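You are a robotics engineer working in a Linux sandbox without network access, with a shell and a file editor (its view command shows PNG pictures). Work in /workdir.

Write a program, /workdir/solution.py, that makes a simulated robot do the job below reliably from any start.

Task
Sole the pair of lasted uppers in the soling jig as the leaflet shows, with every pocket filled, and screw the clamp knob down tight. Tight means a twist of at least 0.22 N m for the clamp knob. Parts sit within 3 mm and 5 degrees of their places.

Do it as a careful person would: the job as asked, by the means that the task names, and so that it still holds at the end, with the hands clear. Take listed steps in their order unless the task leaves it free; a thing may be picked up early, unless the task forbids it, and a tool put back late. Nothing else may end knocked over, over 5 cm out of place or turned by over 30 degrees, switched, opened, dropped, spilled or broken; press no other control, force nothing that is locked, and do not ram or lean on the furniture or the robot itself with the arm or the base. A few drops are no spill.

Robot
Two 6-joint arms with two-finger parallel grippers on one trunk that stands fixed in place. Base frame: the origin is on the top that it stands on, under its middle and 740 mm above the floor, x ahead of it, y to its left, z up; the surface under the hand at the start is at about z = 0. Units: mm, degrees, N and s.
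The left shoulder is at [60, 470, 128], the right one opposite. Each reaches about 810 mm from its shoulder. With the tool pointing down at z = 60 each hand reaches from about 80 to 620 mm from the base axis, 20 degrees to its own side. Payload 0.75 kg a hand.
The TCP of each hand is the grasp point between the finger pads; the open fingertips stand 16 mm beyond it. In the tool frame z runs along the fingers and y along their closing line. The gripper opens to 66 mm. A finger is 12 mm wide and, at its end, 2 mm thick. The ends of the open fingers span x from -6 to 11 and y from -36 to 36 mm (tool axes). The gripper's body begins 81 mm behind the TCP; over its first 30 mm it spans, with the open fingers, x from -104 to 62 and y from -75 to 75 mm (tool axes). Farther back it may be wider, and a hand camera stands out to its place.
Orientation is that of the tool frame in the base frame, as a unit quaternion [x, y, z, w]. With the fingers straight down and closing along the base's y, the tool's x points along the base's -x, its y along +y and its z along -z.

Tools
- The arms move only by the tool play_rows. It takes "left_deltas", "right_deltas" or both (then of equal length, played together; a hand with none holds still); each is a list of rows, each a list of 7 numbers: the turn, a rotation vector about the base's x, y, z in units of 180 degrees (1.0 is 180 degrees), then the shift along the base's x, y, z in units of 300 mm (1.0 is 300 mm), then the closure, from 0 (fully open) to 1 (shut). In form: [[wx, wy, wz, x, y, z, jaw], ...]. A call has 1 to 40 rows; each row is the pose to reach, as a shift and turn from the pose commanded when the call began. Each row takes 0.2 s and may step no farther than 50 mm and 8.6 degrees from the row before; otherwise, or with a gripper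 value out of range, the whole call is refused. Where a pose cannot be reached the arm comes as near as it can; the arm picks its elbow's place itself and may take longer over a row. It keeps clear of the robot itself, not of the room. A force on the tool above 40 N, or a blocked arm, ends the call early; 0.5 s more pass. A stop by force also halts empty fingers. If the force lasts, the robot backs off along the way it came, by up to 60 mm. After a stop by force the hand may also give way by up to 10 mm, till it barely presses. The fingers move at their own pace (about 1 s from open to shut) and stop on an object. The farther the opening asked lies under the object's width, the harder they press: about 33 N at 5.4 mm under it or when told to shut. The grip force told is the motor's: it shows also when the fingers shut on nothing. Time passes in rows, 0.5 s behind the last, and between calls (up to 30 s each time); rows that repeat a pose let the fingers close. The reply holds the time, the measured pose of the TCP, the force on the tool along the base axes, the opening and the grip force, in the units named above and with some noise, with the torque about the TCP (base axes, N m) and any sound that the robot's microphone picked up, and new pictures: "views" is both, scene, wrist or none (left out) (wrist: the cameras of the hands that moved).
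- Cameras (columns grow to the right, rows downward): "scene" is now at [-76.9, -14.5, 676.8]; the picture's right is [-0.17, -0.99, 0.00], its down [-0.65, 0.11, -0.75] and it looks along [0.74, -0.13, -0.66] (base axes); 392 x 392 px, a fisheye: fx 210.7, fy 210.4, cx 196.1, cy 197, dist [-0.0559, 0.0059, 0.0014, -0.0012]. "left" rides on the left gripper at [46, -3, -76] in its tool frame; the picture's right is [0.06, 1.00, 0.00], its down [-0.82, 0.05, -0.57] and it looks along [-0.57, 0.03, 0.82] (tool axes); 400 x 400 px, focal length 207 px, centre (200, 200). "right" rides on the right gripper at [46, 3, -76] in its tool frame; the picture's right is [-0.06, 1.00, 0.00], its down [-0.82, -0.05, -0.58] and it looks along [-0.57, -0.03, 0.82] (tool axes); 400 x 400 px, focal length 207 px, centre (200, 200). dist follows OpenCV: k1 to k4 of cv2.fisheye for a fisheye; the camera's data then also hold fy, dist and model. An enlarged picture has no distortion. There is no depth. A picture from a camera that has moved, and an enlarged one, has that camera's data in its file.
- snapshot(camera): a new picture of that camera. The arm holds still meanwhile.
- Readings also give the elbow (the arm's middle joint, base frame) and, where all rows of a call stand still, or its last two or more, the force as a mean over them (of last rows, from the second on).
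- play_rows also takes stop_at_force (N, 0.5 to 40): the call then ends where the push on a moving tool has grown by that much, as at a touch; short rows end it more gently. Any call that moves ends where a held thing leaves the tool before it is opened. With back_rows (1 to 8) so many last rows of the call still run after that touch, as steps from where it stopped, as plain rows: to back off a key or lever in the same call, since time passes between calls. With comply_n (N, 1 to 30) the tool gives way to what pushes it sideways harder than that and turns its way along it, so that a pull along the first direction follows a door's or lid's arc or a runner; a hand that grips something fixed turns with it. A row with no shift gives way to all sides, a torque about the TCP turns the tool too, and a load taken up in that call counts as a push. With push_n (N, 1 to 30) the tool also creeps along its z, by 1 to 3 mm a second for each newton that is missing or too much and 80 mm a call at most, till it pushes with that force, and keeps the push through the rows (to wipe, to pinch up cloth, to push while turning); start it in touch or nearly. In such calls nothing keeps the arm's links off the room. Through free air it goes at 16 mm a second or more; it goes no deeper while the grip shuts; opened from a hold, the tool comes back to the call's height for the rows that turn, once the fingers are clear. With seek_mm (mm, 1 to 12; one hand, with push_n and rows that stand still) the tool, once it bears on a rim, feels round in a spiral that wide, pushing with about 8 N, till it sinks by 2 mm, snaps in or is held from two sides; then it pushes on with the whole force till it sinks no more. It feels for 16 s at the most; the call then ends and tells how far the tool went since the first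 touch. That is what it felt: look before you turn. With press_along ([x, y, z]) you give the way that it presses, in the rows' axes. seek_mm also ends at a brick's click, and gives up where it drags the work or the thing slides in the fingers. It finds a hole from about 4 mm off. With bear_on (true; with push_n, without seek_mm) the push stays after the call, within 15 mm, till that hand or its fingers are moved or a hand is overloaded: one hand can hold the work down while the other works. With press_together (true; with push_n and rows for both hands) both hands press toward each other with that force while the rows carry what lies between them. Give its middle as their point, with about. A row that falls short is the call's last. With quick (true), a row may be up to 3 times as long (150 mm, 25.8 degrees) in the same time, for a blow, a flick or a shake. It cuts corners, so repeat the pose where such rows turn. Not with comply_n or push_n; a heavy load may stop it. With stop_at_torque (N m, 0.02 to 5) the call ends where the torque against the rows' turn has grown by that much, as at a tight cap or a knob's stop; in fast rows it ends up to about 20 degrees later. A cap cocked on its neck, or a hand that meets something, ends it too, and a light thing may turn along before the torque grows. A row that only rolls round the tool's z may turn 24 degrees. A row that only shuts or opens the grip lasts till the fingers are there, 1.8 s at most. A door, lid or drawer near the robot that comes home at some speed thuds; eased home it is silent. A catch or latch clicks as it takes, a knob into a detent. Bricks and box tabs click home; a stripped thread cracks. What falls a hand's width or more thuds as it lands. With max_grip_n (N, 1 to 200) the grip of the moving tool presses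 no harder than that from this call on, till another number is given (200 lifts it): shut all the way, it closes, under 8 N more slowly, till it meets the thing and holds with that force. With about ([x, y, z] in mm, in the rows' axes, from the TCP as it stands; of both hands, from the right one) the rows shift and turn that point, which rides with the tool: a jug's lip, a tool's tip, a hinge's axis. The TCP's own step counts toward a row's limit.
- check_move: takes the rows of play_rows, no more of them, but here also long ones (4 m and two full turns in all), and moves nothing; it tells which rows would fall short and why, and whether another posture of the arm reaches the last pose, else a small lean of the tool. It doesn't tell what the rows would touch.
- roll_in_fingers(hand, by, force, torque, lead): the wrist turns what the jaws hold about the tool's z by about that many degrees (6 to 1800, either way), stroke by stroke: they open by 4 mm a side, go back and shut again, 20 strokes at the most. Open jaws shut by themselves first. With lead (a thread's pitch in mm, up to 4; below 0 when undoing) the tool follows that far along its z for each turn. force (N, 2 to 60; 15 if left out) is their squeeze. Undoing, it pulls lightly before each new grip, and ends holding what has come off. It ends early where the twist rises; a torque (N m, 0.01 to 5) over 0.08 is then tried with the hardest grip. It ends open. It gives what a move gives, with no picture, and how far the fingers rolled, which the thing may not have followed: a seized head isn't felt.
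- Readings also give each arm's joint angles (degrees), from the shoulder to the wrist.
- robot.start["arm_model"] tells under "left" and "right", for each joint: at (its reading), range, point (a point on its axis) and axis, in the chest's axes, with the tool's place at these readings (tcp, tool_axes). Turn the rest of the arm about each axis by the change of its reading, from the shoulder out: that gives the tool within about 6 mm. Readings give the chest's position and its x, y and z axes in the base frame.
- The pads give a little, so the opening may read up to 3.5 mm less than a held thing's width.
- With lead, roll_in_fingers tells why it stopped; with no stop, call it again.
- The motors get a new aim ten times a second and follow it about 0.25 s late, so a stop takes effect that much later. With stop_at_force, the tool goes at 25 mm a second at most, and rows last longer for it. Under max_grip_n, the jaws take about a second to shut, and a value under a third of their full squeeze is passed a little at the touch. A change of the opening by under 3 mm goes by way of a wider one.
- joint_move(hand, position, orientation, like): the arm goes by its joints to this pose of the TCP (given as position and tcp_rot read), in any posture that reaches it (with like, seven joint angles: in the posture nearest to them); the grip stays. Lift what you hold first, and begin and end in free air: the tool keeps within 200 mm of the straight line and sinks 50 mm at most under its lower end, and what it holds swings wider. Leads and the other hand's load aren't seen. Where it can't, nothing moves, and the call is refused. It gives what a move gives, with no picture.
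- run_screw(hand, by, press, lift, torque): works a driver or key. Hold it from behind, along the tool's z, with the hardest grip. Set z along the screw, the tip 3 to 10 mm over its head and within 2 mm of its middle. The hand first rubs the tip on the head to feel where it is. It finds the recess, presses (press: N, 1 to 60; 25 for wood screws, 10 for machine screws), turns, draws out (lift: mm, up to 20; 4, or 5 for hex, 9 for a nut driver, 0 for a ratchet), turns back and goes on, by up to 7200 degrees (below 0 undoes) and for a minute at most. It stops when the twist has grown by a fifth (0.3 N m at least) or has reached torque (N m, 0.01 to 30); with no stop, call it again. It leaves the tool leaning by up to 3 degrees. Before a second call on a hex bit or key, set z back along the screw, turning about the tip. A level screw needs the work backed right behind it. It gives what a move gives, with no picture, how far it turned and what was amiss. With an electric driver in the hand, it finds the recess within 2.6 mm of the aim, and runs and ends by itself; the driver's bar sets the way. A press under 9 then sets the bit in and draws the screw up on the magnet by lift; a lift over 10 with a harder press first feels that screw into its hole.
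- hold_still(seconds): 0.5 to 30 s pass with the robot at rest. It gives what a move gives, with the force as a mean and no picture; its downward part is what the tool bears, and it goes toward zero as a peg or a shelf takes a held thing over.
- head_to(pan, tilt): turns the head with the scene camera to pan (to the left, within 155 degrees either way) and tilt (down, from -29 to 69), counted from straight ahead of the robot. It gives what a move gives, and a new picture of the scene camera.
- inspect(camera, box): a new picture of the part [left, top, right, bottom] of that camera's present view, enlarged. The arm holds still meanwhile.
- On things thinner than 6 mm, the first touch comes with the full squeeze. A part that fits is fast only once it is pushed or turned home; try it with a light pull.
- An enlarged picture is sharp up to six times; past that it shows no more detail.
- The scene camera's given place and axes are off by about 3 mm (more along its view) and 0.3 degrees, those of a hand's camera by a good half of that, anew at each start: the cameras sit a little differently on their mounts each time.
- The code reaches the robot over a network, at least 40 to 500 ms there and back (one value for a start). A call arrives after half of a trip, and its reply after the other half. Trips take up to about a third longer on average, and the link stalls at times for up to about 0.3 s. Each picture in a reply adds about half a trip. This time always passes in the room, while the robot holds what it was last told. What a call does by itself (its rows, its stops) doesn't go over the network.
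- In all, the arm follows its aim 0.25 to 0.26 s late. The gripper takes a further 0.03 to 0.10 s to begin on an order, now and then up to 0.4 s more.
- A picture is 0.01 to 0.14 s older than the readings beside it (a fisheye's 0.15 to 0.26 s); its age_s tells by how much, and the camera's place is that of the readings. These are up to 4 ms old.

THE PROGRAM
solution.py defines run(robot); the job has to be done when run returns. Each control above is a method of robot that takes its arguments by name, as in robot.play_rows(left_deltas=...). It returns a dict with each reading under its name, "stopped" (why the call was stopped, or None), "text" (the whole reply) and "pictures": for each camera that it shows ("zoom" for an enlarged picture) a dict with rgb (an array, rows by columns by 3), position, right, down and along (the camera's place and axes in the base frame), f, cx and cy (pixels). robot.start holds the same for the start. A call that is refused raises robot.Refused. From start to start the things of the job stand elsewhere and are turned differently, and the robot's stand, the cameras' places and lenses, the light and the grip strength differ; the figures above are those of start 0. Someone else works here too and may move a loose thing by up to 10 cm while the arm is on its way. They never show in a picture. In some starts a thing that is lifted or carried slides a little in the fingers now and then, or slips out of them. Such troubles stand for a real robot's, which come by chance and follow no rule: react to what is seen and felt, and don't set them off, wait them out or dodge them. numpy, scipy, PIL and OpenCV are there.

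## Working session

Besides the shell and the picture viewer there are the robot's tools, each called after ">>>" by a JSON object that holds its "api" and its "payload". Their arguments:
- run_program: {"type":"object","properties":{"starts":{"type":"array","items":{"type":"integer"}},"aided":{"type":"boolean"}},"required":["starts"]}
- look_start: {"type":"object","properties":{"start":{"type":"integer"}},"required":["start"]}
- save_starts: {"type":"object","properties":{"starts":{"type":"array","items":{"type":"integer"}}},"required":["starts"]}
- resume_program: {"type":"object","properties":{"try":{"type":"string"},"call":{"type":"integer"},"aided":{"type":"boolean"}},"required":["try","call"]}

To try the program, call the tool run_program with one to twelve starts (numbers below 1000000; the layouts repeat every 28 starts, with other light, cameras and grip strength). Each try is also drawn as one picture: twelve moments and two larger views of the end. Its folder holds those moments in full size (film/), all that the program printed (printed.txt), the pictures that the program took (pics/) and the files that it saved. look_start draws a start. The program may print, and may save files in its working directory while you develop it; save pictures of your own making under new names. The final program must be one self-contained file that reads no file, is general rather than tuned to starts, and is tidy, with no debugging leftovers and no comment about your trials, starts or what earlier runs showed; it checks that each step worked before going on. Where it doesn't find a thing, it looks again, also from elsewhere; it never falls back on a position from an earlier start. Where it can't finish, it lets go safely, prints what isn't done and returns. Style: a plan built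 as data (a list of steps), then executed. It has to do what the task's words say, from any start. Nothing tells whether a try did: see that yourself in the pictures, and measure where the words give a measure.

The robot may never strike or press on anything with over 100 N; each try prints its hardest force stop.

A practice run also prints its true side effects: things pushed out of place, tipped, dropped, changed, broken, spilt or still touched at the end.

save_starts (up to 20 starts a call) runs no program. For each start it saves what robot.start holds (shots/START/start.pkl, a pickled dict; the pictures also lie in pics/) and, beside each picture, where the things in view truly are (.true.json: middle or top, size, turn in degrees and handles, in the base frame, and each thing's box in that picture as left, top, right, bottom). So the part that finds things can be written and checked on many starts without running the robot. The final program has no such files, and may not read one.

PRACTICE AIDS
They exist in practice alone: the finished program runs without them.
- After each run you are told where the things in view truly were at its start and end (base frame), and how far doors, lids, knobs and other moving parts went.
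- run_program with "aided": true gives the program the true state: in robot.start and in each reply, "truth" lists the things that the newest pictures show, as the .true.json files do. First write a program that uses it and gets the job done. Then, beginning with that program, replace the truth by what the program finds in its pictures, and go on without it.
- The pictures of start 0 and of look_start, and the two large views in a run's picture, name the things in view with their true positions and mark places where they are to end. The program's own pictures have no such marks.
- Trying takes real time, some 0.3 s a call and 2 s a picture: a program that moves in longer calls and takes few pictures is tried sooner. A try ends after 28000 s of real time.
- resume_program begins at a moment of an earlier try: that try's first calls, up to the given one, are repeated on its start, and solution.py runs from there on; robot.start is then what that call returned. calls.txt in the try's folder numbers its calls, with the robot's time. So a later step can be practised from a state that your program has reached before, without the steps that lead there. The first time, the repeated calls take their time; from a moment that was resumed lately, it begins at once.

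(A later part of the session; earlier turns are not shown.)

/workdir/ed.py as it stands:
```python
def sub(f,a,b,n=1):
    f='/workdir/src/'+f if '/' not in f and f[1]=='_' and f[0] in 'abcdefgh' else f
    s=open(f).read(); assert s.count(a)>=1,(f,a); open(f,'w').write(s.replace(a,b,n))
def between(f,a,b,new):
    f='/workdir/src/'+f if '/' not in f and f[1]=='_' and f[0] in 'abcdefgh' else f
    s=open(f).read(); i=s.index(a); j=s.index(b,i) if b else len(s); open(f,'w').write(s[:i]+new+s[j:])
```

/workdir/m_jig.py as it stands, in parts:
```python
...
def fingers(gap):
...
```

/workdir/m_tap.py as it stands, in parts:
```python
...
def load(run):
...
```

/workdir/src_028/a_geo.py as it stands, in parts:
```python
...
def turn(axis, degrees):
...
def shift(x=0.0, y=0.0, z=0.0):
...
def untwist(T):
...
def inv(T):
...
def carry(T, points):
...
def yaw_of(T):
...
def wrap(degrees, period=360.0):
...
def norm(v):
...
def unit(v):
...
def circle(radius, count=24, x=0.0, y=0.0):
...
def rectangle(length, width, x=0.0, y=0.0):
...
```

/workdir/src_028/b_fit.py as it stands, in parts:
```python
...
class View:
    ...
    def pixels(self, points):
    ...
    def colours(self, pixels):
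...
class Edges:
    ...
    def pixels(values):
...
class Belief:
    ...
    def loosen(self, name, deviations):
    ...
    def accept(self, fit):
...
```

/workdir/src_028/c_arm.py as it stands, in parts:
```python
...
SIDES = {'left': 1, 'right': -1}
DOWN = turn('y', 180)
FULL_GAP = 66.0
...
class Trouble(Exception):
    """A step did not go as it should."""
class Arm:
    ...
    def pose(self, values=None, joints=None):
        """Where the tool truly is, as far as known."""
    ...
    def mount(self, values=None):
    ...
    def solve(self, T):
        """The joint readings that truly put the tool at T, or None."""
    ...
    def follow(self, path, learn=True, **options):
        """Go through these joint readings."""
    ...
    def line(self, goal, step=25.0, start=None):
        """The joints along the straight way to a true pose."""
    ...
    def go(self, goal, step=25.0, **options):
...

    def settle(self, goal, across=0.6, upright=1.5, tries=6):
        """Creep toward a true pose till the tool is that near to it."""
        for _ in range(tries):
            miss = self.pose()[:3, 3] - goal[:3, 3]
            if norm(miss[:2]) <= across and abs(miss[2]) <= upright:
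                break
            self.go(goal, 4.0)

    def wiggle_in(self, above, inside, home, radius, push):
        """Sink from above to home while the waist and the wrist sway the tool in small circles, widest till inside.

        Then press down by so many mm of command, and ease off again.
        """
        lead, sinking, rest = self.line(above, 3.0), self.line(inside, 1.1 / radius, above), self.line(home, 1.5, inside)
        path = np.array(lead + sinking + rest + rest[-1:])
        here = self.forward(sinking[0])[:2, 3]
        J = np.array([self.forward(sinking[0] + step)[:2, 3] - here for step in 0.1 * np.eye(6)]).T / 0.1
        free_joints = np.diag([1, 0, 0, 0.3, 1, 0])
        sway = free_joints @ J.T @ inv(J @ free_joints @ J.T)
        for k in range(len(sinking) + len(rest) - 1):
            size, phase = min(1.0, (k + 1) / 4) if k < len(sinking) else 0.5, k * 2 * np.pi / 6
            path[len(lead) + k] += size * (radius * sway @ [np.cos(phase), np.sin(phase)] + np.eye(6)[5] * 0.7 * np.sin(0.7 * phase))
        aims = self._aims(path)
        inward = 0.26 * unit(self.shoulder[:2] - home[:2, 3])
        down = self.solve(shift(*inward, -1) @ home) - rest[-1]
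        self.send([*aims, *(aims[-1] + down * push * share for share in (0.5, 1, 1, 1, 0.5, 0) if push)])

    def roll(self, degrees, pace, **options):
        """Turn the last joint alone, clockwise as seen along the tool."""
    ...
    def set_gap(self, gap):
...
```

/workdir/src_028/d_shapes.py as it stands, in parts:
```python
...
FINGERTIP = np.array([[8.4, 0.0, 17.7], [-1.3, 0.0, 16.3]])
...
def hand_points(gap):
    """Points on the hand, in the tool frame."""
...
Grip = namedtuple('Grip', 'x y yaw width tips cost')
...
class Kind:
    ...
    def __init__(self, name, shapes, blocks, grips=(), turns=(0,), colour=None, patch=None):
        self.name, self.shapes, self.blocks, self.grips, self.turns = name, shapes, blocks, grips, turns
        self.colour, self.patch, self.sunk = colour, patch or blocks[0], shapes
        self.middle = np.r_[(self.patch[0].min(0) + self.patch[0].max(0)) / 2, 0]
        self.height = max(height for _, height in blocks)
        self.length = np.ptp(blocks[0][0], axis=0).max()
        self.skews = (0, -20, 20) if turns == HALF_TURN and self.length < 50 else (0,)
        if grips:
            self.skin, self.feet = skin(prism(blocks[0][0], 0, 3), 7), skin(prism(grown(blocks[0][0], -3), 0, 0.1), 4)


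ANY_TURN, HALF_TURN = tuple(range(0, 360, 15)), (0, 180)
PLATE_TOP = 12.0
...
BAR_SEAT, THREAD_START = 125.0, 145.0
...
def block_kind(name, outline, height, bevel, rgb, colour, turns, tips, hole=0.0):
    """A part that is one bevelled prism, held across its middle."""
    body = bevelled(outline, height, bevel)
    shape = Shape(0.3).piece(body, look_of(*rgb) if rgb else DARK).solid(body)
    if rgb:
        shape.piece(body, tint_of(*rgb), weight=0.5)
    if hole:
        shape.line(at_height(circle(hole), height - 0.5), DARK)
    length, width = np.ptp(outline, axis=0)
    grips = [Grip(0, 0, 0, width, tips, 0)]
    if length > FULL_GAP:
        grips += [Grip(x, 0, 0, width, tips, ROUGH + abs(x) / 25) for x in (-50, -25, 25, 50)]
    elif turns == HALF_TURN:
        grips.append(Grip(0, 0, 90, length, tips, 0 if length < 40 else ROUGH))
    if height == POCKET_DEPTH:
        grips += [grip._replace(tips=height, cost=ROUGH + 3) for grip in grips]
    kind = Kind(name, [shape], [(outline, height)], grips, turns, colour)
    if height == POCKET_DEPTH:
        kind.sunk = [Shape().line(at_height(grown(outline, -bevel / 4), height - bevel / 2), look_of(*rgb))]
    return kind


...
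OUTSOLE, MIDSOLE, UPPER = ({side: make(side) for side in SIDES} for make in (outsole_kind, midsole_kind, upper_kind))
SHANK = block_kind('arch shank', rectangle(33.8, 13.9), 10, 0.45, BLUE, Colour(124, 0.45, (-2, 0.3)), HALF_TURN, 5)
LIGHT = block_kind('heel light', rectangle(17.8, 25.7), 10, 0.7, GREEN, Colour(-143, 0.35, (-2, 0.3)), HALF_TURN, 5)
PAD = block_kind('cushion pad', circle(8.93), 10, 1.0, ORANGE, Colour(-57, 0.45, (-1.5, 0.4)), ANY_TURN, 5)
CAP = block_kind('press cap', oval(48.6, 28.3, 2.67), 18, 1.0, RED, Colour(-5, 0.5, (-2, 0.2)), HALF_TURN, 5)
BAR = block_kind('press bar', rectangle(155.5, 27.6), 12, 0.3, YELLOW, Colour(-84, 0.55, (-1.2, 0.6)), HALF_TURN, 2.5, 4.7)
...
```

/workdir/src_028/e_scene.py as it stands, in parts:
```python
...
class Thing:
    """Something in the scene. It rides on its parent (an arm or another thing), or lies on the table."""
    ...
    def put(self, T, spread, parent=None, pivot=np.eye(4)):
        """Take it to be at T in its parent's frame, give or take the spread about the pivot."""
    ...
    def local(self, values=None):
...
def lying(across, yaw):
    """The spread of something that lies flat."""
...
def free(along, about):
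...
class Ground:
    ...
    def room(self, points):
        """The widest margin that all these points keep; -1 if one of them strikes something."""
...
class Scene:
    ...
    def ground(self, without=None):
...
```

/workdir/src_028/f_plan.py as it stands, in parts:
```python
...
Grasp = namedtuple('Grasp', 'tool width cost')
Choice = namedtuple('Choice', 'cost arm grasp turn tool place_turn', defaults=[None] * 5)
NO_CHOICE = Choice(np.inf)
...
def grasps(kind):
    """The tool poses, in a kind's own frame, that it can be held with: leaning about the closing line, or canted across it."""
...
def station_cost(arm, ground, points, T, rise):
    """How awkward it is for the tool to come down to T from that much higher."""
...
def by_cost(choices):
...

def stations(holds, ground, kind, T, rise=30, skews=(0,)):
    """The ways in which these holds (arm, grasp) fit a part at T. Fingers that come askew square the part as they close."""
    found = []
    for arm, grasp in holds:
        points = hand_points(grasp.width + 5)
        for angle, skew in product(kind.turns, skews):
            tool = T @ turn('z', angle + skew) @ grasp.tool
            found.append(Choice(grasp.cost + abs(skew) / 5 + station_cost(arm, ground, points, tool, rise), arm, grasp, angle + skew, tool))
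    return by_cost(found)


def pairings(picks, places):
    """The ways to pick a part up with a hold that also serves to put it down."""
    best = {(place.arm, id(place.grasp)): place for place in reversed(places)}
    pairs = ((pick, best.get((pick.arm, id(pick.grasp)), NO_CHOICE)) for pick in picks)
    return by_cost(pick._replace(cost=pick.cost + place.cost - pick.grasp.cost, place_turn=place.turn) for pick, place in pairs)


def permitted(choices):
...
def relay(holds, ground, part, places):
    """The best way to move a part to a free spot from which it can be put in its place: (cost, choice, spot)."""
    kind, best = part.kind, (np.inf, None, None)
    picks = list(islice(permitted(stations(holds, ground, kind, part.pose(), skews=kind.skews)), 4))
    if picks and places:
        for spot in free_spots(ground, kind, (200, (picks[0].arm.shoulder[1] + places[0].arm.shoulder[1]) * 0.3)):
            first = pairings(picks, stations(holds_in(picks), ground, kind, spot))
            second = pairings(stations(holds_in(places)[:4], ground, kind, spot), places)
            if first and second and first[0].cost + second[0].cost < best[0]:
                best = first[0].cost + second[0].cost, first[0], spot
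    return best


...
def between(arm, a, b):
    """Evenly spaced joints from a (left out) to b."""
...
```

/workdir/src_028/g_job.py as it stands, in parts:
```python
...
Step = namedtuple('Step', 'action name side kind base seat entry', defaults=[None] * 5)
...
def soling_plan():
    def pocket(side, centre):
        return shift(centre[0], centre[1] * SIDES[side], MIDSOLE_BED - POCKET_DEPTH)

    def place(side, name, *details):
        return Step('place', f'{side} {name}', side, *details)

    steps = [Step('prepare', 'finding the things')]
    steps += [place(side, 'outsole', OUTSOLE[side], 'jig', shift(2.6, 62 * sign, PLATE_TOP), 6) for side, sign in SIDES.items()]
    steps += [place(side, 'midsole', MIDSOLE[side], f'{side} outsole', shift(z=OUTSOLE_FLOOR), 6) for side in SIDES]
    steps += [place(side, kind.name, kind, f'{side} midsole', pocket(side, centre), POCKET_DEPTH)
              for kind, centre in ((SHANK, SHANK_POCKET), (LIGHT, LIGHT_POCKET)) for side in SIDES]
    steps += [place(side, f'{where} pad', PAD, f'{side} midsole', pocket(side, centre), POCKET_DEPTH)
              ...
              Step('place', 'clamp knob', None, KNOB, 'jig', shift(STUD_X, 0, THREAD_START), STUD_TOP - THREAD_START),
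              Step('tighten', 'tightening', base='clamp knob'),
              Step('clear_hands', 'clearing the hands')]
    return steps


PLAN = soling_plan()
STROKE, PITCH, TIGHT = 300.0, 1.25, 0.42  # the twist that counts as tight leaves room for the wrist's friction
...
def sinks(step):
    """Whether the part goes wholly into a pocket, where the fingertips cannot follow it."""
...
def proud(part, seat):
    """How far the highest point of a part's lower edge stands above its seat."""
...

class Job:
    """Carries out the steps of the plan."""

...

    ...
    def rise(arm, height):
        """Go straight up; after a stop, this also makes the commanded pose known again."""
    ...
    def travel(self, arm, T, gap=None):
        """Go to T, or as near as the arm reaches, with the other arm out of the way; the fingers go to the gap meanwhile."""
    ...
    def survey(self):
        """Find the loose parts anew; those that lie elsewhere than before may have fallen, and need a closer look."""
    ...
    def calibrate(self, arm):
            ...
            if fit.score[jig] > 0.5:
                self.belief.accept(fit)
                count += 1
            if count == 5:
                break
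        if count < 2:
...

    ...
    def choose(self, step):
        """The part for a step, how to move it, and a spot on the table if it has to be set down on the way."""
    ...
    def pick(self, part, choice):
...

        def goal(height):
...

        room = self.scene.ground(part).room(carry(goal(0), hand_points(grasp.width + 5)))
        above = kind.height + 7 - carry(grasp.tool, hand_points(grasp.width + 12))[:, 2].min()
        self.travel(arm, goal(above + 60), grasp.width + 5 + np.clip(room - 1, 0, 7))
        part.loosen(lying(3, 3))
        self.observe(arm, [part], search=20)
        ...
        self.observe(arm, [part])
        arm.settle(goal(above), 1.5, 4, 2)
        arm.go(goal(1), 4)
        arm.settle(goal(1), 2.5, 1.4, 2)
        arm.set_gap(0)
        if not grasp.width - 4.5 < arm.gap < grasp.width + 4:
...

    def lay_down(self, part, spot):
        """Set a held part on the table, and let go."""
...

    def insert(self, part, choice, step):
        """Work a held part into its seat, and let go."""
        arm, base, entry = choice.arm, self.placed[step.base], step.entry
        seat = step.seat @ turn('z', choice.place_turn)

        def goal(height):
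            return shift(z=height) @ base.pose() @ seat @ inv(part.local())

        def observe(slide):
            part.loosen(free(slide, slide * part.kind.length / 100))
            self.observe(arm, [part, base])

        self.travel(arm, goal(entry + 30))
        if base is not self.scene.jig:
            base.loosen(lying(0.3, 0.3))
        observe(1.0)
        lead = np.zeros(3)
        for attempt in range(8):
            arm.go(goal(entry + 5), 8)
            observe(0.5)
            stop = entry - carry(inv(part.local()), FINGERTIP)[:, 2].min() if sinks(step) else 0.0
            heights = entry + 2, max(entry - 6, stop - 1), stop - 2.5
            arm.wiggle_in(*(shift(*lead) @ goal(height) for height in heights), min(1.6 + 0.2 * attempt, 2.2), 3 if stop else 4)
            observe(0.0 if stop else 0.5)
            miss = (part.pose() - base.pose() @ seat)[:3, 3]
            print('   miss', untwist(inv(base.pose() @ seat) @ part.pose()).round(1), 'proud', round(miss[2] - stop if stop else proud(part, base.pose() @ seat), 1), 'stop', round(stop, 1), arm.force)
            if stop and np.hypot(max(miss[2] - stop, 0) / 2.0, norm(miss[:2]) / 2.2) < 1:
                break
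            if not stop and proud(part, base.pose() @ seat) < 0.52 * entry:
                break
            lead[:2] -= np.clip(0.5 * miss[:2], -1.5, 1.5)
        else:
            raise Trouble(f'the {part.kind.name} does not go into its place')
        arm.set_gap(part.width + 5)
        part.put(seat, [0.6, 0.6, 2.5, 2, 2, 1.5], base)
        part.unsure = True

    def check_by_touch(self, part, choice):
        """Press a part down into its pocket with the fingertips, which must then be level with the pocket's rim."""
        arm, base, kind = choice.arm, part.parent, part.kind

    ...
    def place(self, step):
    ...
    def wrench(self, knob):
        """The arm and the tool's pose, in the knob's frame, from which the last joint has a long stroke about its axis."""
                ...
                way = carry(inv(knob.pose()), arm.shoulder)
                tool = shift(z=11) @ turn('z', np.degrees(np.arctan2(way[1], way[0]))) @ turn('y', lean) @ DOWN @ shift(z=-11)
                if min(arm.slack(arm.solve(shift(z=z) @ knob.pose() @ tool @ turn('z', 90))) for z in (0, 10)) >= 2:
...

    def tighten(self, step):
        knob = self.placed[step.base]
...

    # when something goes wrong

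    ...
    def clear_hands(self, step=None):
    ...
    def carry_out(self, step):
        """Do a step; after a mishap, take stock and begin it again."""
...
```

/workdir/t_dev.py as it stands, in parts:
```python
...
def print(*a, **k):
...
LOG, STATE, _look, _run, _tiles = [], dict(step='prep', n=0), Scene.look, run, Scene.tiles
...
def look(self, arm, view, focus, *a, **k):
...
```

```bash
cd /workdir && cat m_one.py m_plan.py m_far.py | head -80; python - <<'EOF'
import json,glob
f=sorted(glob.glob('/workdir/shots/1/pics/*scene*.true.json'))[0]
for t in json.load(open(f)): print({k:t[k] for k in t if k in('name','centre','yaw','size')})
EOF
grep -n "right arch shank" -A28 runs/028_start1/out.txt | head -70 | cut -c1-170
```

```text
exec(open('m_far.py').read().split("if __name__")[0])
job,V=setup(1); job.robot.check_move=lambda **k: {'text':''}
p=job.scene.missing()[0]; p.put(flat(696.7,-292.5,0,-69.2),lying(1,1))
arm=job.arms[1]; ground=job.scene.ground(p)
for g in grasps(SHANK):
  if g.cost<13:
    for t in (0,180):
      for s in (0,-12,12,-20,20,-30,30):
        T=p.pose()@turn('z',t+s)@g.tool; sl=arm.slack(arm.solve(T)); r=ground.room(carry(T,hand_points(g.width+5)))
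        if sl>-1 and r>=0: print(g.width,round(g.cost,1),'skew',s,'cant',round(np.degrees(np.arcsin(T[2,1]))),'tilt',round(np.degrees(np.arccos(-T[2,2]))),'slack',round(sl,1),round(arm.slack(arm.solve(shift(z=30)@T)),1),'room',r)
exec(open('m_far.py').read().split("if __name__")[0])
for s in map(int,sys.argv[1:]):
    job,V=setup(s)
    if not job: continue
    job.robot.check_move=lambda **k: {'text':''}
    for p in job.scene.missing(): p.put(flat(696.7,-292.5,0,-69.2),lying(1,1))
    print('start',s,[p.name for p in job.scene.parts if not p.known],flush=True)
    for step in PLAN[1:-2]:
        t0=time.time()
        try:
          for leg in range(3):
            part,c,spot=job.choose(step); T=part.pose()@turn('z',c.turn)@c.grasp.tool; g=job.scene.ground(part); P=hand_points(c.grasp.width+5)
            W=(spot if spot is not None else shift(z=5.6*sinks(step))@job.placed[step.base].pose()@step.seat)@turn('z',c.place_turn)@c.grasp.tool
            if spot is not None or c.cost>9: print(f'  {step.name:17s} {c.arm.side:5s} cost {c.cost:4.1f} lean {np.degrees(np.arccos(-T[2,2])):2.0f} cant {np.degrees(np.arcsin(T[2,1])):3.0f} x {c.grasp.tool[0,3]:.0f} w {c.grasp.width:.0f} room {g.room(carry(T,P))},{g.room(carry(W,P))} slack {c.arm.slack(c.arm.solve(T)):.0f},{c.arm.slack(c.arm.solve(W)):.0f}',T[:2,3].round(),'' if spot is None else f'RELAY {spot[:2,3]}',f'{time.time()-t0:.1f}s',flush=True)
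            if spot is None: break
            part.put(spot,lying(1,1))
        except Trouble as e: print('  ',step.name,'TROUBLE',e,flush=True); part=[p for p in job.scene.loose(step.kind)][0]
        part.put(step.seat,lying(1,1),job.placed[step.base]); part.done=True; job.placed[step.name]=part
exec(open('dev.py').read())
def mkview(d):
    v=View.__new__(View); v.__dict__.update(d); v.rgb=v.rgb.astype(np.float32); return v
def tiles_of(s):
    for f in sorted(glob.glob(f'runs/*_start{s}/log.pkl'))[::-1]:
        if int(f[5:8])<12: continue
        d=pickle.load(open(f,'rb'))
        if isinstance(d,dict):
            if f[5:8]=='012': return [View(p) for p in d['pics']]
        else:
            t=[l for l in d if l['n']==-1]
            if t: return [mkview(t) for t in t[0]['tiles']]
def setup(s):
    class R: start=pickle.load(open(f'shots/{s}/start.pkl','rb'))
    job=Job(R); V=tiles_of(s)
    if V is None: return None,None
    sc=job.scene; sc.find_fixtures(V); sc.find_parts(V,sc.head_camera,['head']); return job,V
if __name__=='__main__':
  for s in map(int,sys.argv[1:]):
    job,V=setup(s)
    if not job: continue
    sc=job.scene
    st={t.name:t.pose() for t in sc.things()}; pickle.dump(st,open(f'/workdir/lay/{s}.pkl','wb'))
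    print(s,'missing',[p.name for p in sc.parts if not p.known],'jig',sc.jig.pose()[:2,3].round(),round(yaw_of(sc.jig.pose())),'leaf',sc.leaflet.pose()[:2,3].round(),[(p.name[-12:],*p.pose()[:3,3].astype(int).tolist(),round(yaw_of(p.pose()))) for p in sc.parts if p.known and (p.pose()[2,3]>0.5 or min(norm(p.pose()[:2,3]-a.shoulder[:2]) for a in job.arms)>540)],flush=True)
{}
{}
77:== right arch shank call 123 t 256
78-  choice arch shank 5 [ 697. -293.] right cost 17.3 w 34 lean 37 RELAY
79-  L43 rch shank 5:0.88/56 sur 0.6 arm [-0.1 -0.   0.2] own [-1.5 -0.1  0.   0.   0.  -0.1]
80-  L44 rch shank 5:0.95/84 sur 0.7 arm [ 0.1  0.  -0.1] own [-0.1  0.6 -0.   0.  -0.   0.1]
81-  gap 0.0 -> 0.0 22.7N z 18.4 F [ 0.43 -0.77  3.38]
82:right arch shank: the fingers did not close on the arch shank
83-  gap 8.0 -> 8.1 0.2N z 16.7 F [-2.96 -0.99  3.05]
84-  found: missing ['arch shank 5'] raised []
85-  found: missing [] raised []
86-  L45 search
87:== right arch shank call 142 t 302
88-  examined arch shank 5 [ 701.6 -272.8    0. ] 106 tilt 0.0 [1.   1.   0.1  0.05 0.05 1.  ]
89:right arch shank: the arch shank cannot be reached
90-  found: missing ['arch shank 5'] raised []
91-  found: missing [] raised []
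92-  L46 search
93:== right arch shank call 152 t 329
94:right arch shank: the arch shank cannot be reached
95-  found: missing ['arch shank 5'] raised []
96-  found: missing [] raised []
97-  L47 search
98:== right arch shank call 162 t 351
99:right arch shank: the arch shank cannot be reached
100-  found: missing ['arch shank 5'] raised []
101-  found: missing [] raised []
102-  L48 search
103:== right arch shank call 172 t 374
104:right arch shank: the arch shank cannot be reached
105-  found: missing ['arch shank 5'] raised []
106-  found: missing [] raised []
107-  L49 search
108:== right arch shank call 182 t 401
109:right arch shank: the arch shank cannot be reached
110:Not done: right arch shank, left heel light, right heel light, left heel pad, left outer pad, left inner pad, right heel pad, right outer pad, right inner pad, left u
111-END calls 183 t 407.3 real 632
```

>>> {"api": "look_start", "payload": {"start": 1}}

```text
clock: 0.0
left_position: [267.8, 112.6, 304.8]
left_tcp_rot: [0.001, 1.0, 0.006, -0.003]
left_wrist_force: [0.0, -0.1, 0.3]
left_torque: [0.01, -0.07, 0.0]
left_finger_gap: 65.9
left_finger_force: 0.1
left_joint angles: [59.8, 14.8, 0.0, 55.5, 0.0, 110.6, 59.7]
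left_elbow: [128.4, 352.8, 402.7]
right_position: [323.8, -145.2, 281.8]
right_tcp_rot: [-0.001, 1.0, -0.004, -0.004]
right_wrist_force: [0.1, -0.4, -0.1]
right_torque: [-0.03, 0.02, -0.02]
right_finger_gap: 65.9
right_finger_force: 0.1
right_joint angles: [50.9, 14.0, 0.0, 61.1, 0.0, 105.4, 50.8]
right_elbow: [142.3, -370.2, 404.2]
chest position: [-0.1, 0.1, 127.9]
chest axes: [[1.0, 0.0, 0.0], [0.0, 1.0, 0.0], [0.0, 0.0, 1.0]]
head pan, tilt: [3.9, 61.7]
pictures: runs/029_start1/pics/000_scene.png, runs/029_start1/pics/000_right.png, runs/029_start1/pics/000_left.png
```

View /workdir/runs/029_start1/pics/000_scene.png

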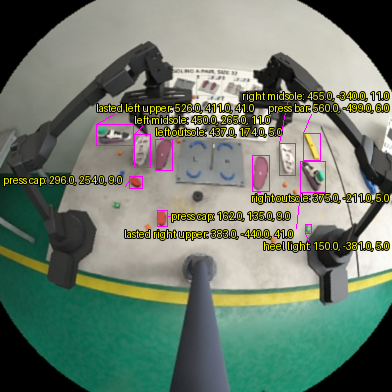

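```bash
cd /workdir && python m_one.py | head -40; python - <<'EOF'
import pickle,numpy as np,glob
np.set_printoptions(precision=1,suppress=True)
for f in sorted(glob.glob('/workdir/lay/*.pkl'),key=lambda f:int(f.split('/')[-1][:-4])):
    d=pickle.load(open(f,'rb')); 
    far=[(k[-12:],*T[:2,3].round().tolist(),round(min(np.hypot(T[0,3]-60,abs(T[1,3])-470),9999))) for k,T in d.items() if k not in('jig','leaflet') and np.hypot(T[0,3]-60,abs(T[1,3])-470)>560]
    print(f[13:],d['jig'][:2,3],d['leaflet'][:2,3],far)
EOF
```

```text
13.9 10.0 skew -20 cant 22 tilt 29 slack 12.2 13.8 room 0
13.9 11.7 skew -30 cant 22 tilt 35 slack 15.3 17.4 room 8
33.8 3.5 skew 30 cant 0 tilt 28 slack 9.8 11.2 room 0
33.8 7.5 skew 20 cant -8 tilt 29 slack 8.6 9.9 room 0
33.8 5.8 skew 30 cant 0 tilt 36 slack 13.6 15.5 room 1
33.8 5.8 skew 30 cant 0 tilt 36 slack 14.3 16.4 room 6
33.8 9.8 skew 30 cant 8 tilt 37 slack 18.1 20.4 room 4
33.8 9.8 skew 20 cant -8 tilt 37 slack 14.4 16.5 room 8
33.8 9.9 skew 30 cant 0 tilt 28 slack 9.9 11.3 room 0
33.8 12.2 skew 30 cant 0 tilt 36 slack 13.8 15.7 room 1
33.8 12.2 skew 30 cant 0 tilt 36 slack 14.5 16.6 room 6
0.pkl [357.5  34.5] [497.7 105.2] [('press bar 18', 570.0, -223.0, 567)]
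1.pkl [410.4 -20.2] [544.8 -49.2] [('shion pad 13', 503.0, 117.0, 566)]
2.pkl [408.9 -17.3] [547.2 -18.4] [('ht midsole 3', 617.0, -342.0, 572)]
3.pkl [418.  -12.9] [556.3 -12.7] [('press bar 18', 663.0, -324.0, 620)]
4.pkl [358.2  30.6] [497.4  38. ] [('press bar 18', 602.0, -276.0, 576)]
5.pkl [406.9 -20.8] [533.2 -30.6] []
6.pkl [407.7 -22.2] [545.5 -23.9] [('press bar 18', 622.0, -309.0, 585)]
7.pkl [354.4  32.1] [488.8  50.9] [('press bar 18', 568.0, -213.0, 569)]
8.pkl [407.5 -18. ] [545.3 -14.6] [('press bar 18', 612.0, -329.0, 569)]
9.pkl [407.  -20.5] [546.  -20.4] [('arch shank 4', 611.0, 300.0, 577), ('ushion pad 8', 580.0, 253.0, 563)]
10.pkl [303.6 -17.2] [447.1 -15.3] []
11.pkl [359.7 -67.6] [498.4 -66.8] []
12.pkl [415.9 -20.8] [559.4  -8.2] []
13.pkl [410.6 -23.5] [546.1 -38.9] [('ht outsole 1', 628.0, -357.0, 579)]
14.pkl [406.5 -22.2] [543.4 -15.4] [('press bar 18', 624.0, -345.0, 577)]
15.pkl [408.4 -19.2] [541.1 -42.9] [('press bar 18', 622.0, -418.0, 564)]
16.pkl [360.5  32.8] [496.6   8.3] []
17.pkl [360.6  32.8] [498.   42.5] []
18.pkl [412.1 -16.5] [551.5 -16. ] [('eft upper 14', 630.0, 430.0, 571)]
```

```bash
cd /workdir && grep -h "   tight\|wrench" runs/028*/out.txt | paste - - | cut -c1-100; awk '/== tightening/,0' runs/028_start3/out.txt | grep -v "   tw " | cut -c1-150 | head -50; awk '/== tightening/,0' runs/028_start3/out.txt | grep "   tw " | cut -c1-100 | tail -12; grep -h -A14 "== press bar" runs/028*/out.txt | grep rests
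```

```text
  wrench right 0.0	   tight 136.9
  wrench right 0.0	   tight 137.2
  wrench right 0.0	   tight 136.5
  wrench left 0.0	   tight 136.9
  wrench right 0.0	   tight 138.4
  wrench right 0.9999999999999002	   tight 136.5
  wrench left 0.0	   tight 137.4
  wrench right 0.0	   tight 137.3
  wrench right 0.0	   tight 136.6
== tightening call 447 t 1107
  wrench right 0.9999999999999002
  L214 amp knob 19:0.66/69 sur 2.4 arm [-0.3 -0.6 -0.2] own [-0.2  0.2 -0.1  0.  -0.  -0. ]
  L215 amp knob 19:0.66/69 sur 2.3 arm [-0.3 -0.7 -0.2] own [-0.2  0.2 -0.1  0.  -0.  -0. ]
  L216 amp knob 19:0.66/69 sur 2.3 arm [-0.3 -0.7 -0.2] own [-0.2  0.2 -0.1  0.  -0.  -0. ]
  gap 0.0 -> 36.1 32.6N z 168.3 F [-1.66 -1.63  2.6 ]
   stroke 300 0.06 [-0.8 -0.1 21.9] 144.9
  gap 48.0 -> 47.8 0.1N z 166.7 F [0.06 0.13 1.02]
  L217 amp knob 19:0.65/78 sur 1.8 arm [ 0.1  0.  -0.1] own [-0.  -0.1  0.4 -0.  -0.  -0. ]
  L218 amp knob 19:0.65/78 sur 1.8 arm [ 0.1  0.  -0.1] own [-0.  -0.1  0.4 -0.  -0.  -0. ]
  L219 amp knob 19:0.65/78 sur 1.8 arm [ 0.1  0.  -0.1] own [-0.  -0.1  0.4 -0.  -0.  -0. ]
  gap 0.0 -> 35.4 32.8N z 166.9 F [13.49 18.21  3.72]
   stroke 599 0.06 [-0.7 -0.  22.4] 144.3
  gap 48.0 -> 47.8 0.0N z 166.7 F [ 0.01 -0.69  0.11]
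  L220 amp knob 19:0.69/76 sur 2.1 arm [-0.1  0.   0. ] own [-0.  -0.   0.3 -0.  -0.   0. ]
  L221 amp knob 19:0.69/76 sur 2.1 arm [-0.1  0.   0. ] own [-0.  -0.   0.3 -0.  -0.   0. ]
  L222 amp knob 19:0.69/76 sur 2.1 arm [-0.1  0.   0. ] own [-0.  -0.   0.3 -0.  -0.   0. ]
  gap 0.0 -> 35.9 33.5N z 165.5 F [11.84 17.96  4.08]
   stroke 899 0.03 [-0.6 -0.1 22. ] 143.6
  gap 48.0 -> 47.5 0.1N z 165.6 F [0.89 0.99 1.  ]
  L223 amp knob 19:0.68/76 sur 2.3 arm [0.1 0.1 0. ] own [-0. -0. -0. -0.  0. -0.]
  L224 amp knob 19:0.68/76 sur 2.3 arm [0.1 0.1 0. ] own [-0. -0. -0. -0.  0. -0.]
  L225 amp knob 19:0.68/76 sur 2.3 arm [0.1 0.1 0. ] own [-0. -0. -0. -0.  0. -0.]
  gap 0.0 -> 35.4 33.2N z 164.5 F [13.74 18.27  4.58]
   stroke 1198 0.07 [-0.8 -0.1 21.6] 142.5
  gap 48.0 -> 47.9 0.0N z 164.0 F [0.84 1.31 1.09]
  L226 amp knob 19:0.64/77 sur 2.4 arm [-0.3  0.  -0. ] own [ 0.  -0.   0.1  0.  -0.   0. ]
  L227 amp knob 19:0.64/77 sur 2.4 arm [-0.3  0.  -0. ] own [ 0.  -0.   0.1  0.  -0.   0. ]
  L228 amp knob 19:0.64/77 sur 2.4 arm [-0.3  0.  -0. ] own [ 0.  -0.   0.1  0.  -0.   0. ]
  gap 0.0 -> 35.8 32.9N z 164.0 F [ 2.76  4.94 -1.9 ]
   stroke 1498 0.03 [-0.7 -0.8 21.9] 141.6
  gap 48.0 -> 47.8 0.1N z 163.4 F [0.86 0.92 0.63]
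  L229 amp knob 19:0.65/75 sur 1.0 arm [ 0.   0.1 -0. ] own [-0. -0.  0.  0.  0. -0.]
  L230 amp knob 19:0.65/75 sur 1.0 arm [ 0.   0.1 -0. ] own [-0. -0.  0.  0.  0. -0.]
  L231 amp knob 19:0.65/75 sur 1.0 arm [ 0.   0.1 -0. ] own [-0. -0.  0.  0.  0. -0.]
  gap 0.0 -> 35.4 33.5N z 162.5 F [ 7.54 10.14  0.88]
   stroke 1798 0.06 [-0.5  0.5 22.1] 140.5
  gap 48.0 -> 48.3 0.0N z 162.7 F [1.56 1.66 1.25]
  L232 amp knob 19:0.65/76 sur 2.6 arm [ 0.2 -0.   0. ] own [-0. -0.  0.  0.  0. -0.]
  L233 amp knob 19:0.65/76 sur 2.6 arm [ 0.2 -0.   0. ] own [-0. -0.  0.  0.  0. -0.]
  L234 amp knob 19:0.65/76 sur 2.6 arm [ 0.2 -0.   0. ] own [-0. -0.  0.  0.  0. -0.]
  gap 0.0 -> 35.4 33.1N z 160.9 F [13.47 19.43  2.71]
   stroke 2097 0.04 [-0.6  0.1 21. ] 139.5
  gap 48.0 -> 48.2 0.1N z 160.6 F [1.17 1.48 1.13]
  L235 amp knob 19:0.65/75 sur 4.1 arm [ 0.1 -0.2 -0.1] own [ 0.  -0.  -0.1  0.  -0.  -0. ]
  L236 amp knob 19:0.65/75 sur 4.1 arm [ 0.1 -0.2 -0.1] own [ 0.  -0.  -0.1  0.  -0.  -0. ]
  L237 amp knob 19:0.65/75 sur 4.1 arm [ 0.1 -0.2 -0.1] own [ 0.  -0.  -0.1  0.  -0.  -0. ]
  gap 0.0 -> 35.2 32.6N z 163.2 F [ 4.91  7.   -0.63]
  STOP play_rows stopped in row 18 (right hand): the torque grew by the amount asked; the commanded pose is now the measured one
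   stop at 2200.723161081155 -0.14580984319223736
   tw 108.6 lag 1.4 0.22 gap 35.2
   tw 111.6 lag 1.4 0.19 gap 35.2
   tw 114.2 lag 1.8 0.24 gap 35.2
   tw 117.2 lag 1.8 0.30 gap 35.2
   tw 120.2 lag 1.8 0.27 gap 35.2
   tw 123.2 lag 1.8 0.25 gap 35.2
   tw 126.2 lag 1.8 0.29 gap 35.2
   tw 128.9 lag 2.1 0.39 gap 35.2
   tw 131.9 lag 2.1 0.37 gap 35.2
   tw 134.9 lag 2.1 0.39 gap 35.2
   tw 138.1 lag 1.9 0.40 gap 35.2
   tw 140.8 lag 2.2 0.43 gap 35.2
```

```bash
cd /workdir && cat > /tmp/e1.py <<'EOF'
import sys; sys.path.insert(0,'/workdir')
from ed import *
# arm
between('c_arm.py', "    def settle(self, goal", "    def wiggle_in", '''    def come_down(self, goal, across, upright=1.6):
        """Sink slowly to a true pose. Friction spoils short moves back, so a miss is made good from above."""
        for tries_left in (3, 2, 1, 0):
            self.go(goal, 4.0)
            miss = self.pose()[:3, 3] - goal[:3, 3]
            astray = norm(miss[:2]) > across or miss[2] < -upright
            if not tries_left or not astray and miss[2] < upright:
                break
            if astray:
                self.go(shift(z=9) @ goal, 5.0, learn=False)

''')
sub('c_arm.py', "self.line(inside, 1.1 / radius, above)", "self.line(inside, 0.8 / radius, above)")
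# shapes
sub('d_shapes.py', "circle(8.93)", "circle(8.83)")
sub('d_shapes.py', "rectangle(33.8, 13.9)", "rectangle(33.7, 13.85)")
sub('d_shapes.py', "rectangle(17.8, 25.7)", "rectangle(17.7, 25.6)")
sub('d_shapes.py', "        self.skews = (0, -20, 20) if turns == HALF_TURN and self.length < 50 else (0,)\n", "")
sub('d_shapes.py', '''    grips = [Grip(0, 0, 0, width, tips, 0)]
''', '''    grips = [Grip(0, 0, 0, width, tips, 1.5 * (width > length + 1))]
''')
# planning
sub('f_plan.py', "'cost arm grasp turn tool place_turn', defaults=[None] * 5", "'cost arm grasp turn tool gap place_turn', defaults=[None] * 6")
between('f_plan.py', "def stations(", "def pairings", '''def stations(holds, ground, kind, T, rise=30, skews=(0,)):
    """The ways in which these holds (arm, grasp) fit a part at T.

    Fingers that come askew to the long sides of a small block square it as they close.
    """
    found = []
    for (arm, grasp), skew in product(holds, skews):
        if not skew or grasp.width + 5 < kind.length < 50:
            gap = (grasp.width + 10 * np.sin(np.radians(abs(skew)))) / np.cos(np.radians(skew)) + 5
            points = hand_points(gap)
            for angle in np.add(kind.turns, skew):
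                tool = T @ turn('z', angle) @ grasp.tool
                found.append(Choice(grasp.cost + abs(skew) / 5 + station_cost(arm, ground, points, tool, rise), arm, grasp, angle, tool, gap))
    return by_cost(found)


''')
sub('f_plan.py', "skews=kind.skews", "skews=(0, -15, 15, -30, 30)")
# job
sub('g_job.py', '''        room = self.scene.ground(part).room(carry(goal(0), hand_points(grasp.width + 5)))
        above = kind.height + 7 - carry(grasp.tool, hand_points(grasp.width + 12))[:, 2].min()
        self.travel(arm, goal(above + 60), grasp.width + 5 + np.clip(room - 1, 0, 7))
''', '''        room = self.scene.ground(part).room(carry(goal(0), hand_points(choice.gap)))
        above = kind.height + 7 - carry(grasp.tool, hand_points(choice.gap + 7))[:, 2].min()
        self.travel(arm, goal(above + 60), choice.gap + np.clip(room - 1, 0, 7))
''')
sub('g_job.py', '''        arm.settle(goal(above), 1.5, 4, 2)
        arm.go(goal(1), 4)
        arm.settle(goal(1), 2.5, 1.4, 2)
''', '''        if norm((arm.pose() - goal(above))[:2, 3]) > 1.5:
            arm.come_down(goal(above - 2), 1.5, 4)
        arm.come_down(goal(0.5), 2.5)
''')
EOF
python /tmp/e1.py; sed -n '/^def block_kind/,/return kind/p' src/d_shapes.py
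```

```text
def block_kind(name, outline, height, bevel, rgb, colour, turns, tips, hole=0.0):
    """A part that is one bevelled prism, held across its middle."""
    body = bevelled(outline, height, bevel)
    shape = Shape(0.3).piece(body, look_of(*rgb) if rgb else DARK).solid(body)
    if rgb:
        shape.piece(body, tint_of(*rgb), weight=0.5)
    if hole:
        shape.line(at_height(circle(hole), height - 0.5), DARK)
    length, width = np.ptp(outline, axis=0)
    grips = [Grip(0, 0, 0, width, tips, 1.5 * (width > length + 1))]
    if length > FULL_GAP:
        grips += [Grip(x, 0, 0, width, tips, ROUGH + abs(x) / 25) for x in (-50, -25, 25, 50)]
    elif turns == HALF_TURN:
        grips.append(Grip(0, 0, 90, length, tips, 0 if length < 40 else ROUGH))
    if height == POCKET_DEPTH:
        grips += [grip._replace(tips=height, cost=ROUGH + 3) for grip in grips]
    kind = Kind(name, [shape], [(outline, height)], grips, turns, colour)
    if height == POCKET_DEPTH:
        kind.sunk = [Shape().line(at_height(grown(outline, -bevel / 4), height - bevel / 2), look_of(*rgb))]
    return kind
```

```bash
cd /workdir && cat > /tmp/e2.py <<'EOF'
import sys; sys.path.insert(0,'/workdir')
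from ed import *
sub('g_job.py', "arm.come_down(goal(above - 2), 1.5, 4)", "arm.come_down(goal(above - 2), 2, 4)")
sub('g_job.py', '''        self.belief.accept(fit)
        return fit

    def step_back''', '''        self.belief.accept(fit)
        return view

    def step_back''')
sub('g_job.py', '''class Job:
''', '''def likeness(part, before, after):
    """How alike the near top edge of a held part shows in two pictures; it moves far if the part swings in the fingers."""
    way = unit(inv(part.local())[:2, 0])
    edge = [*(way * ((part.kind.blocks[0][0] @ way).max() - 0.5)), part.kind.height - 0.3]
    centre = before.pixels(carry(inv(part.parent.mount()) @ part.local(), [edge]))[0] + [0, 2]

    def slopes(view, half):
        grid = np.stack(np.meshgrid(np.arange(-10, 11), np.arange(-half, half + 1)), 2)
        return np.diff(np.log(view.colours(centre + grid) + 10), axis=0)

    return cv2.matchTemplate(slopes(after, 5), slopes(before, 4), cv2.TM_CCOEFF_NORMED).max()


class Job:
''')
between('g_job.py', "    def insert(self", "    def check_by_touch", '''    def insert(self, part, choice, step):
        """Work a held part into its seat, and let go. A part that sinks goes in gently, till the fingertips meet the rim."""
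        arm, base, entry = choice.arm, self.placed[step.base], step.entry
        seat = step.seat @ turn('z', choice.place_turn)

        def goal(height):
            return shift(z=height) @ base.pose() @ seat @ inv(part.local())

        def observe(slide):
            part.loosen(free(slide, slide * part.kind.length / 100))
            return self.observe(arm, [part, base])

        self.travel(arm, goal(entry + 30))
        if base is not self.scene.jig:
            base.loosen(lying(0.3, 0.3))
        observe(1.0)
        lead, views = np.zeros(3), []
        for attempt in range(8):
            arm.go(goal(entry + 7), 8)
            views.append(observe(0.5))
            stop = entry - carry(inv(part.local()), FINGERTIP)[:, 2].min()
            heights, push = ((entry + 2, stop + 0.2, stop - 1.3), 0) if sinks(step) else ((entry + 2, entry - 6, -2.5), 4)
            arm.wiggle_in(*(shift(*lead) @ goal(height) for height in heights), min(1.6 + 0.2 * attempt, 2.2), push)
            view = observe(0.0 if sinks(step) else 0.5)
            miss = (part.pose() - base.pose() @ seat)[:3, 3]
            print('   miss', untwist(inv(base.pose() @ seat) @ part.pose()).round(1), 'proud', round(miss[2] - stop if sinks(step) else proud(part, base.pose() @ seat), 1), 'stop', round(stop, 1), arm.force, 'like', round(likeness(part, views[0], view), 2) if sinks(step) else '')
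            if not sinks(step):
                if proud(part, base.pose() @ seat) < 0.52 * entry:
                    break
            elif likeness(part, views[0], view) < 0.27:
                raise Trouble(f'the {part.kind.name} has swung in the fingers')
            elif miss[2] < min(stop + 1.8, entry - 2.5) and norm(miss[:2]) < 2.2:
                break
            lead -= [*np.clip(0.5 * miss[:2], -1.5, 1.5), 0.8 * (attempt < 4 and norm(miss[:2]) < 1.2)]
        else:
            raise Trouble(f'the {part.kind.name} does not go into its place')
        arm.set_gap(part.width + 5)
        part.put(seat, [0.6, 0.6, 2.5, 2, 2, 1.5], base)
        part.unsure = True

''')
sub('g_job.py', "@ DOWN @ shift(z=-11)", "@ DOWN @ shift(z=-14)")
between('g_job.py', "    def tighten(self", "    # when something goes wrong", '''    def bar_askew(self, arm):
        """By how many degrees the hand's camera sees the bar turned out of its place."""
        bar = self.placed['press bar']
        bar.loosen([0.3, 0.3, 0, 0, 0, 8])
        self.belief.accept(self.scene.look(arm, arm.view(), [bar], guesses=[{(bar.name, 5): yaw} for yaw in range(-21, 22, 7)]))
        print('   bar', round(wrap(yaw_of(bar.local()) - 90, 180), 1), bar.local()[:3, 3].round(1))
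        return wrap(yaw_of(bar.local()) - 90, 180)

    def turn_bar(self, degrees):
        """Take hold of the bar beside the knob, and turn it about the stud."""
        bar = self.placed['press bar']
        choice = next(permitted(stations(product(self.arms, grasps(BAR)), self.scene.ground(bar), BAR, bar.pose())), None)
        if choice:
            arm = choice.arm
            self.travel(arm, shift(z=30) @ choice.tool, choice.gap + 9)
            arm.come_down(shift(z=2) @ choice.tool, 2)
            arm.set_gap(0)
            arm.go(bar.pose() @ turn('z', degrees) @ inv(bar.pose()) @ arm.pose(), 2)
            arm.set_gap(choice.gap + 9)
            self.rise(arm, 40)

    def stroke(self, arm, knob, tool):
        """Grip the knob, turn it as far as the wrist goes, and let go; whether it has got tight."""
        arm.come_down(knob.pose() @ tool, 1.5, 2)
        arm.set_gap(0)
        if not knob.width - 4.5 < arm.gap < knob.width + 2.5 or carry(inv(knob.pose()) @ arm.pose(), FINGERTIP)[:, 2].min() < 3:
            raise Trouble('the fingers did not close well on the knob')
        first, tight = arm.joints[5], False
        try:
            arm.roll(STROKE, 6, stop_at_torque=0.12)
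        except Trouble:
            for _ in range(60):
                if arm.twist > TIGHT or arm.joints[5] * arm.sense[5] > 168:
                    break
                arm.roll(3, 1.5)
                print(f'   tw {abs(arm.joints[5] - first):.1f} lag {abs(arm.aim[5] - arm.joints[5]):.1f} {arm.twist:.2f} gap {arm.gap}')
            tight = arm.twist > TIGHT
        print('   stroke', round(abs(arm.joints[5] - first)), round(arm.twist, 2), (arm.pose()[:3, 3] - knob.pose()[:3, 3]).round(1), knob.pose()[2, 3].round(1))
        knob.before = shift(z=-PITCH * abs(arm.joints[5] - first) / 360) @ knob.before
        arm.set_gap(knob.width + 12)
        if not arm.synced:
            self.rise(arm, 30)
        return tight

    def tighten(self, step):
        knob = self.placed[step.base]
        arm, tool = self.wrench(knob)
        print('  wrench', arm.side, np.degrees(np.arccos(-tool[2, 2])))
        self.travel(arm, shift(z=22) @ knob.pose() @ tool, knob.width + 12)
        for _ in range(14):
            knob.loosen([0, 0, 0.5, 0, 0, 0])
            self.observe(arm, [knob], least=0.3)
            askew = self.bar_askew(arm)
            if abs(askew) > 3.5:
                self.turn_bar(-askew)
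                raise Trouble('the bar had turned')
            if self.stroke(arm, knob, tool):
                return
            arm.follow(between(arm, arm.joints, arm.solve(shift(z=9) @ knob.pose() @ tool)), learn=False)
        raise Trouble('the knob does not get tight')

    def check_clamp(self, step):
        knob = self.placed[step.base]
        arm, tool = self.wrench(knob)
        self.travel(arm, shift(z=30) @ knob.pose() @ tool, FULL_GAP)
        self.step_back(arm)
        knob.loosen([0, 0, 2, 0, 0, 0])
        self.observe(arm, [knob], least=0.3)
        print('   tight', knob.pose()[2, 3].round(1))
        if knob.local()[2, 3] > BAR_SEAT + BAR.height + 3.5 or abs(self.bar_askew(arm)) > 5:
            raise Trouble('the knob and the bar do not sit right')

''')
sub('g_job.py', '''base='clamp knob'),
''', '''base='clamp knob'),
              Step('check_clamp', 'checking the clamp', base='clamp knob'),
''')
EOF
python /tmp/e2.py; cat > x_shank.py <<'EOF'
def _run(robot):
    job = Job(robot); job.carry_out(PLAN[0])
    for side in SIDES:
        t = Thing(job.belief, 'fake ' + side, MIDSOLE[side]); t.put(shift(2.6, 62 * SIDES[side], PLATE_TOP + 3), lying(1, 1), job.scene.jig); job.placed[side + ' midsole'] = t
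    for step in PLAN:
        if step.name in ('right arch shank', 'left heel pad', 'left outer pad', 'right heel light', 'right heel pad', 'right outer pad'):
            for k in range(2):
                STATE['step'] = step.name; print('== ' + step.name + ' call 0 t 0')
                try:
                    part, choice, spot = job.choose(step); print('  skew', wrap(choice.turn, 180), 'gap', choice.gap, 'cant', np.degrees(np.arcsin(choice.tool[2, 1])))
                    T = part.pose(); job.pick(part, choice)
                    job.lay_down(part, T @ turn('z', choice.turn) if spot is None else spot @ turn('z', choice.place_turn))
                except Trouble as e:
                    print('TROUBLE', e); job.clear_hands(); job.survey()
    job.clear_hands()
EOF
python mk.py t_dev.py "MOVES=True" x_shank.py; python m_plan.py 1 | cut -c1-170
```

```text
1985 lines
start 1 []
   right arch shank TROUBLE the arch shank cannot be reached
  right heel light  right cost 11.4 lean 12 cant  -0 x 7 w 26 room 6,1 slack 19,24 [ 148. -378.]  0.1s
  right upper       left  cost  2.4 lean  0 cant  -0 x -40 w 18 room 15,15 slack 44,38 [510. 449.] RELAY [185. -30.] 1.1s
  right cap         left  cost  2.5 lean  0 cant  -0 x 4 w 28 room 15,15 slack 41,33 [160. 134.] RELAY [185.   0.] 2.1sTraceback (most recent call last):
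  File "/workdir/m_plan.py", line 12, in <module>
    part,c,spot=job.choose(step); T=part.pose()@turn('z',c.turn)@c.grasp.tool; g=job.scene.ground(part); P=hand_points(c.grasp.width+5)
                ~~~~~~~~~~^^^^^^
  File "/workdir/src/g_job.py", line 240, in choose
    target = shift(z=step.entry + 0.6 - step.kind.grips[0].tips if sinks(step) else 0) @ self.placed[step.base].pose() @ step.seat
                                                                   ~~~~~^^^^^^
  File "/workdir/src/g_job.py", line 42, in sinks
    return step.entry == step.kind.height
                         ^^^^^^^^^^^^^^^^
AttributeError: 'NoneType' object has no attribute 'height'
```

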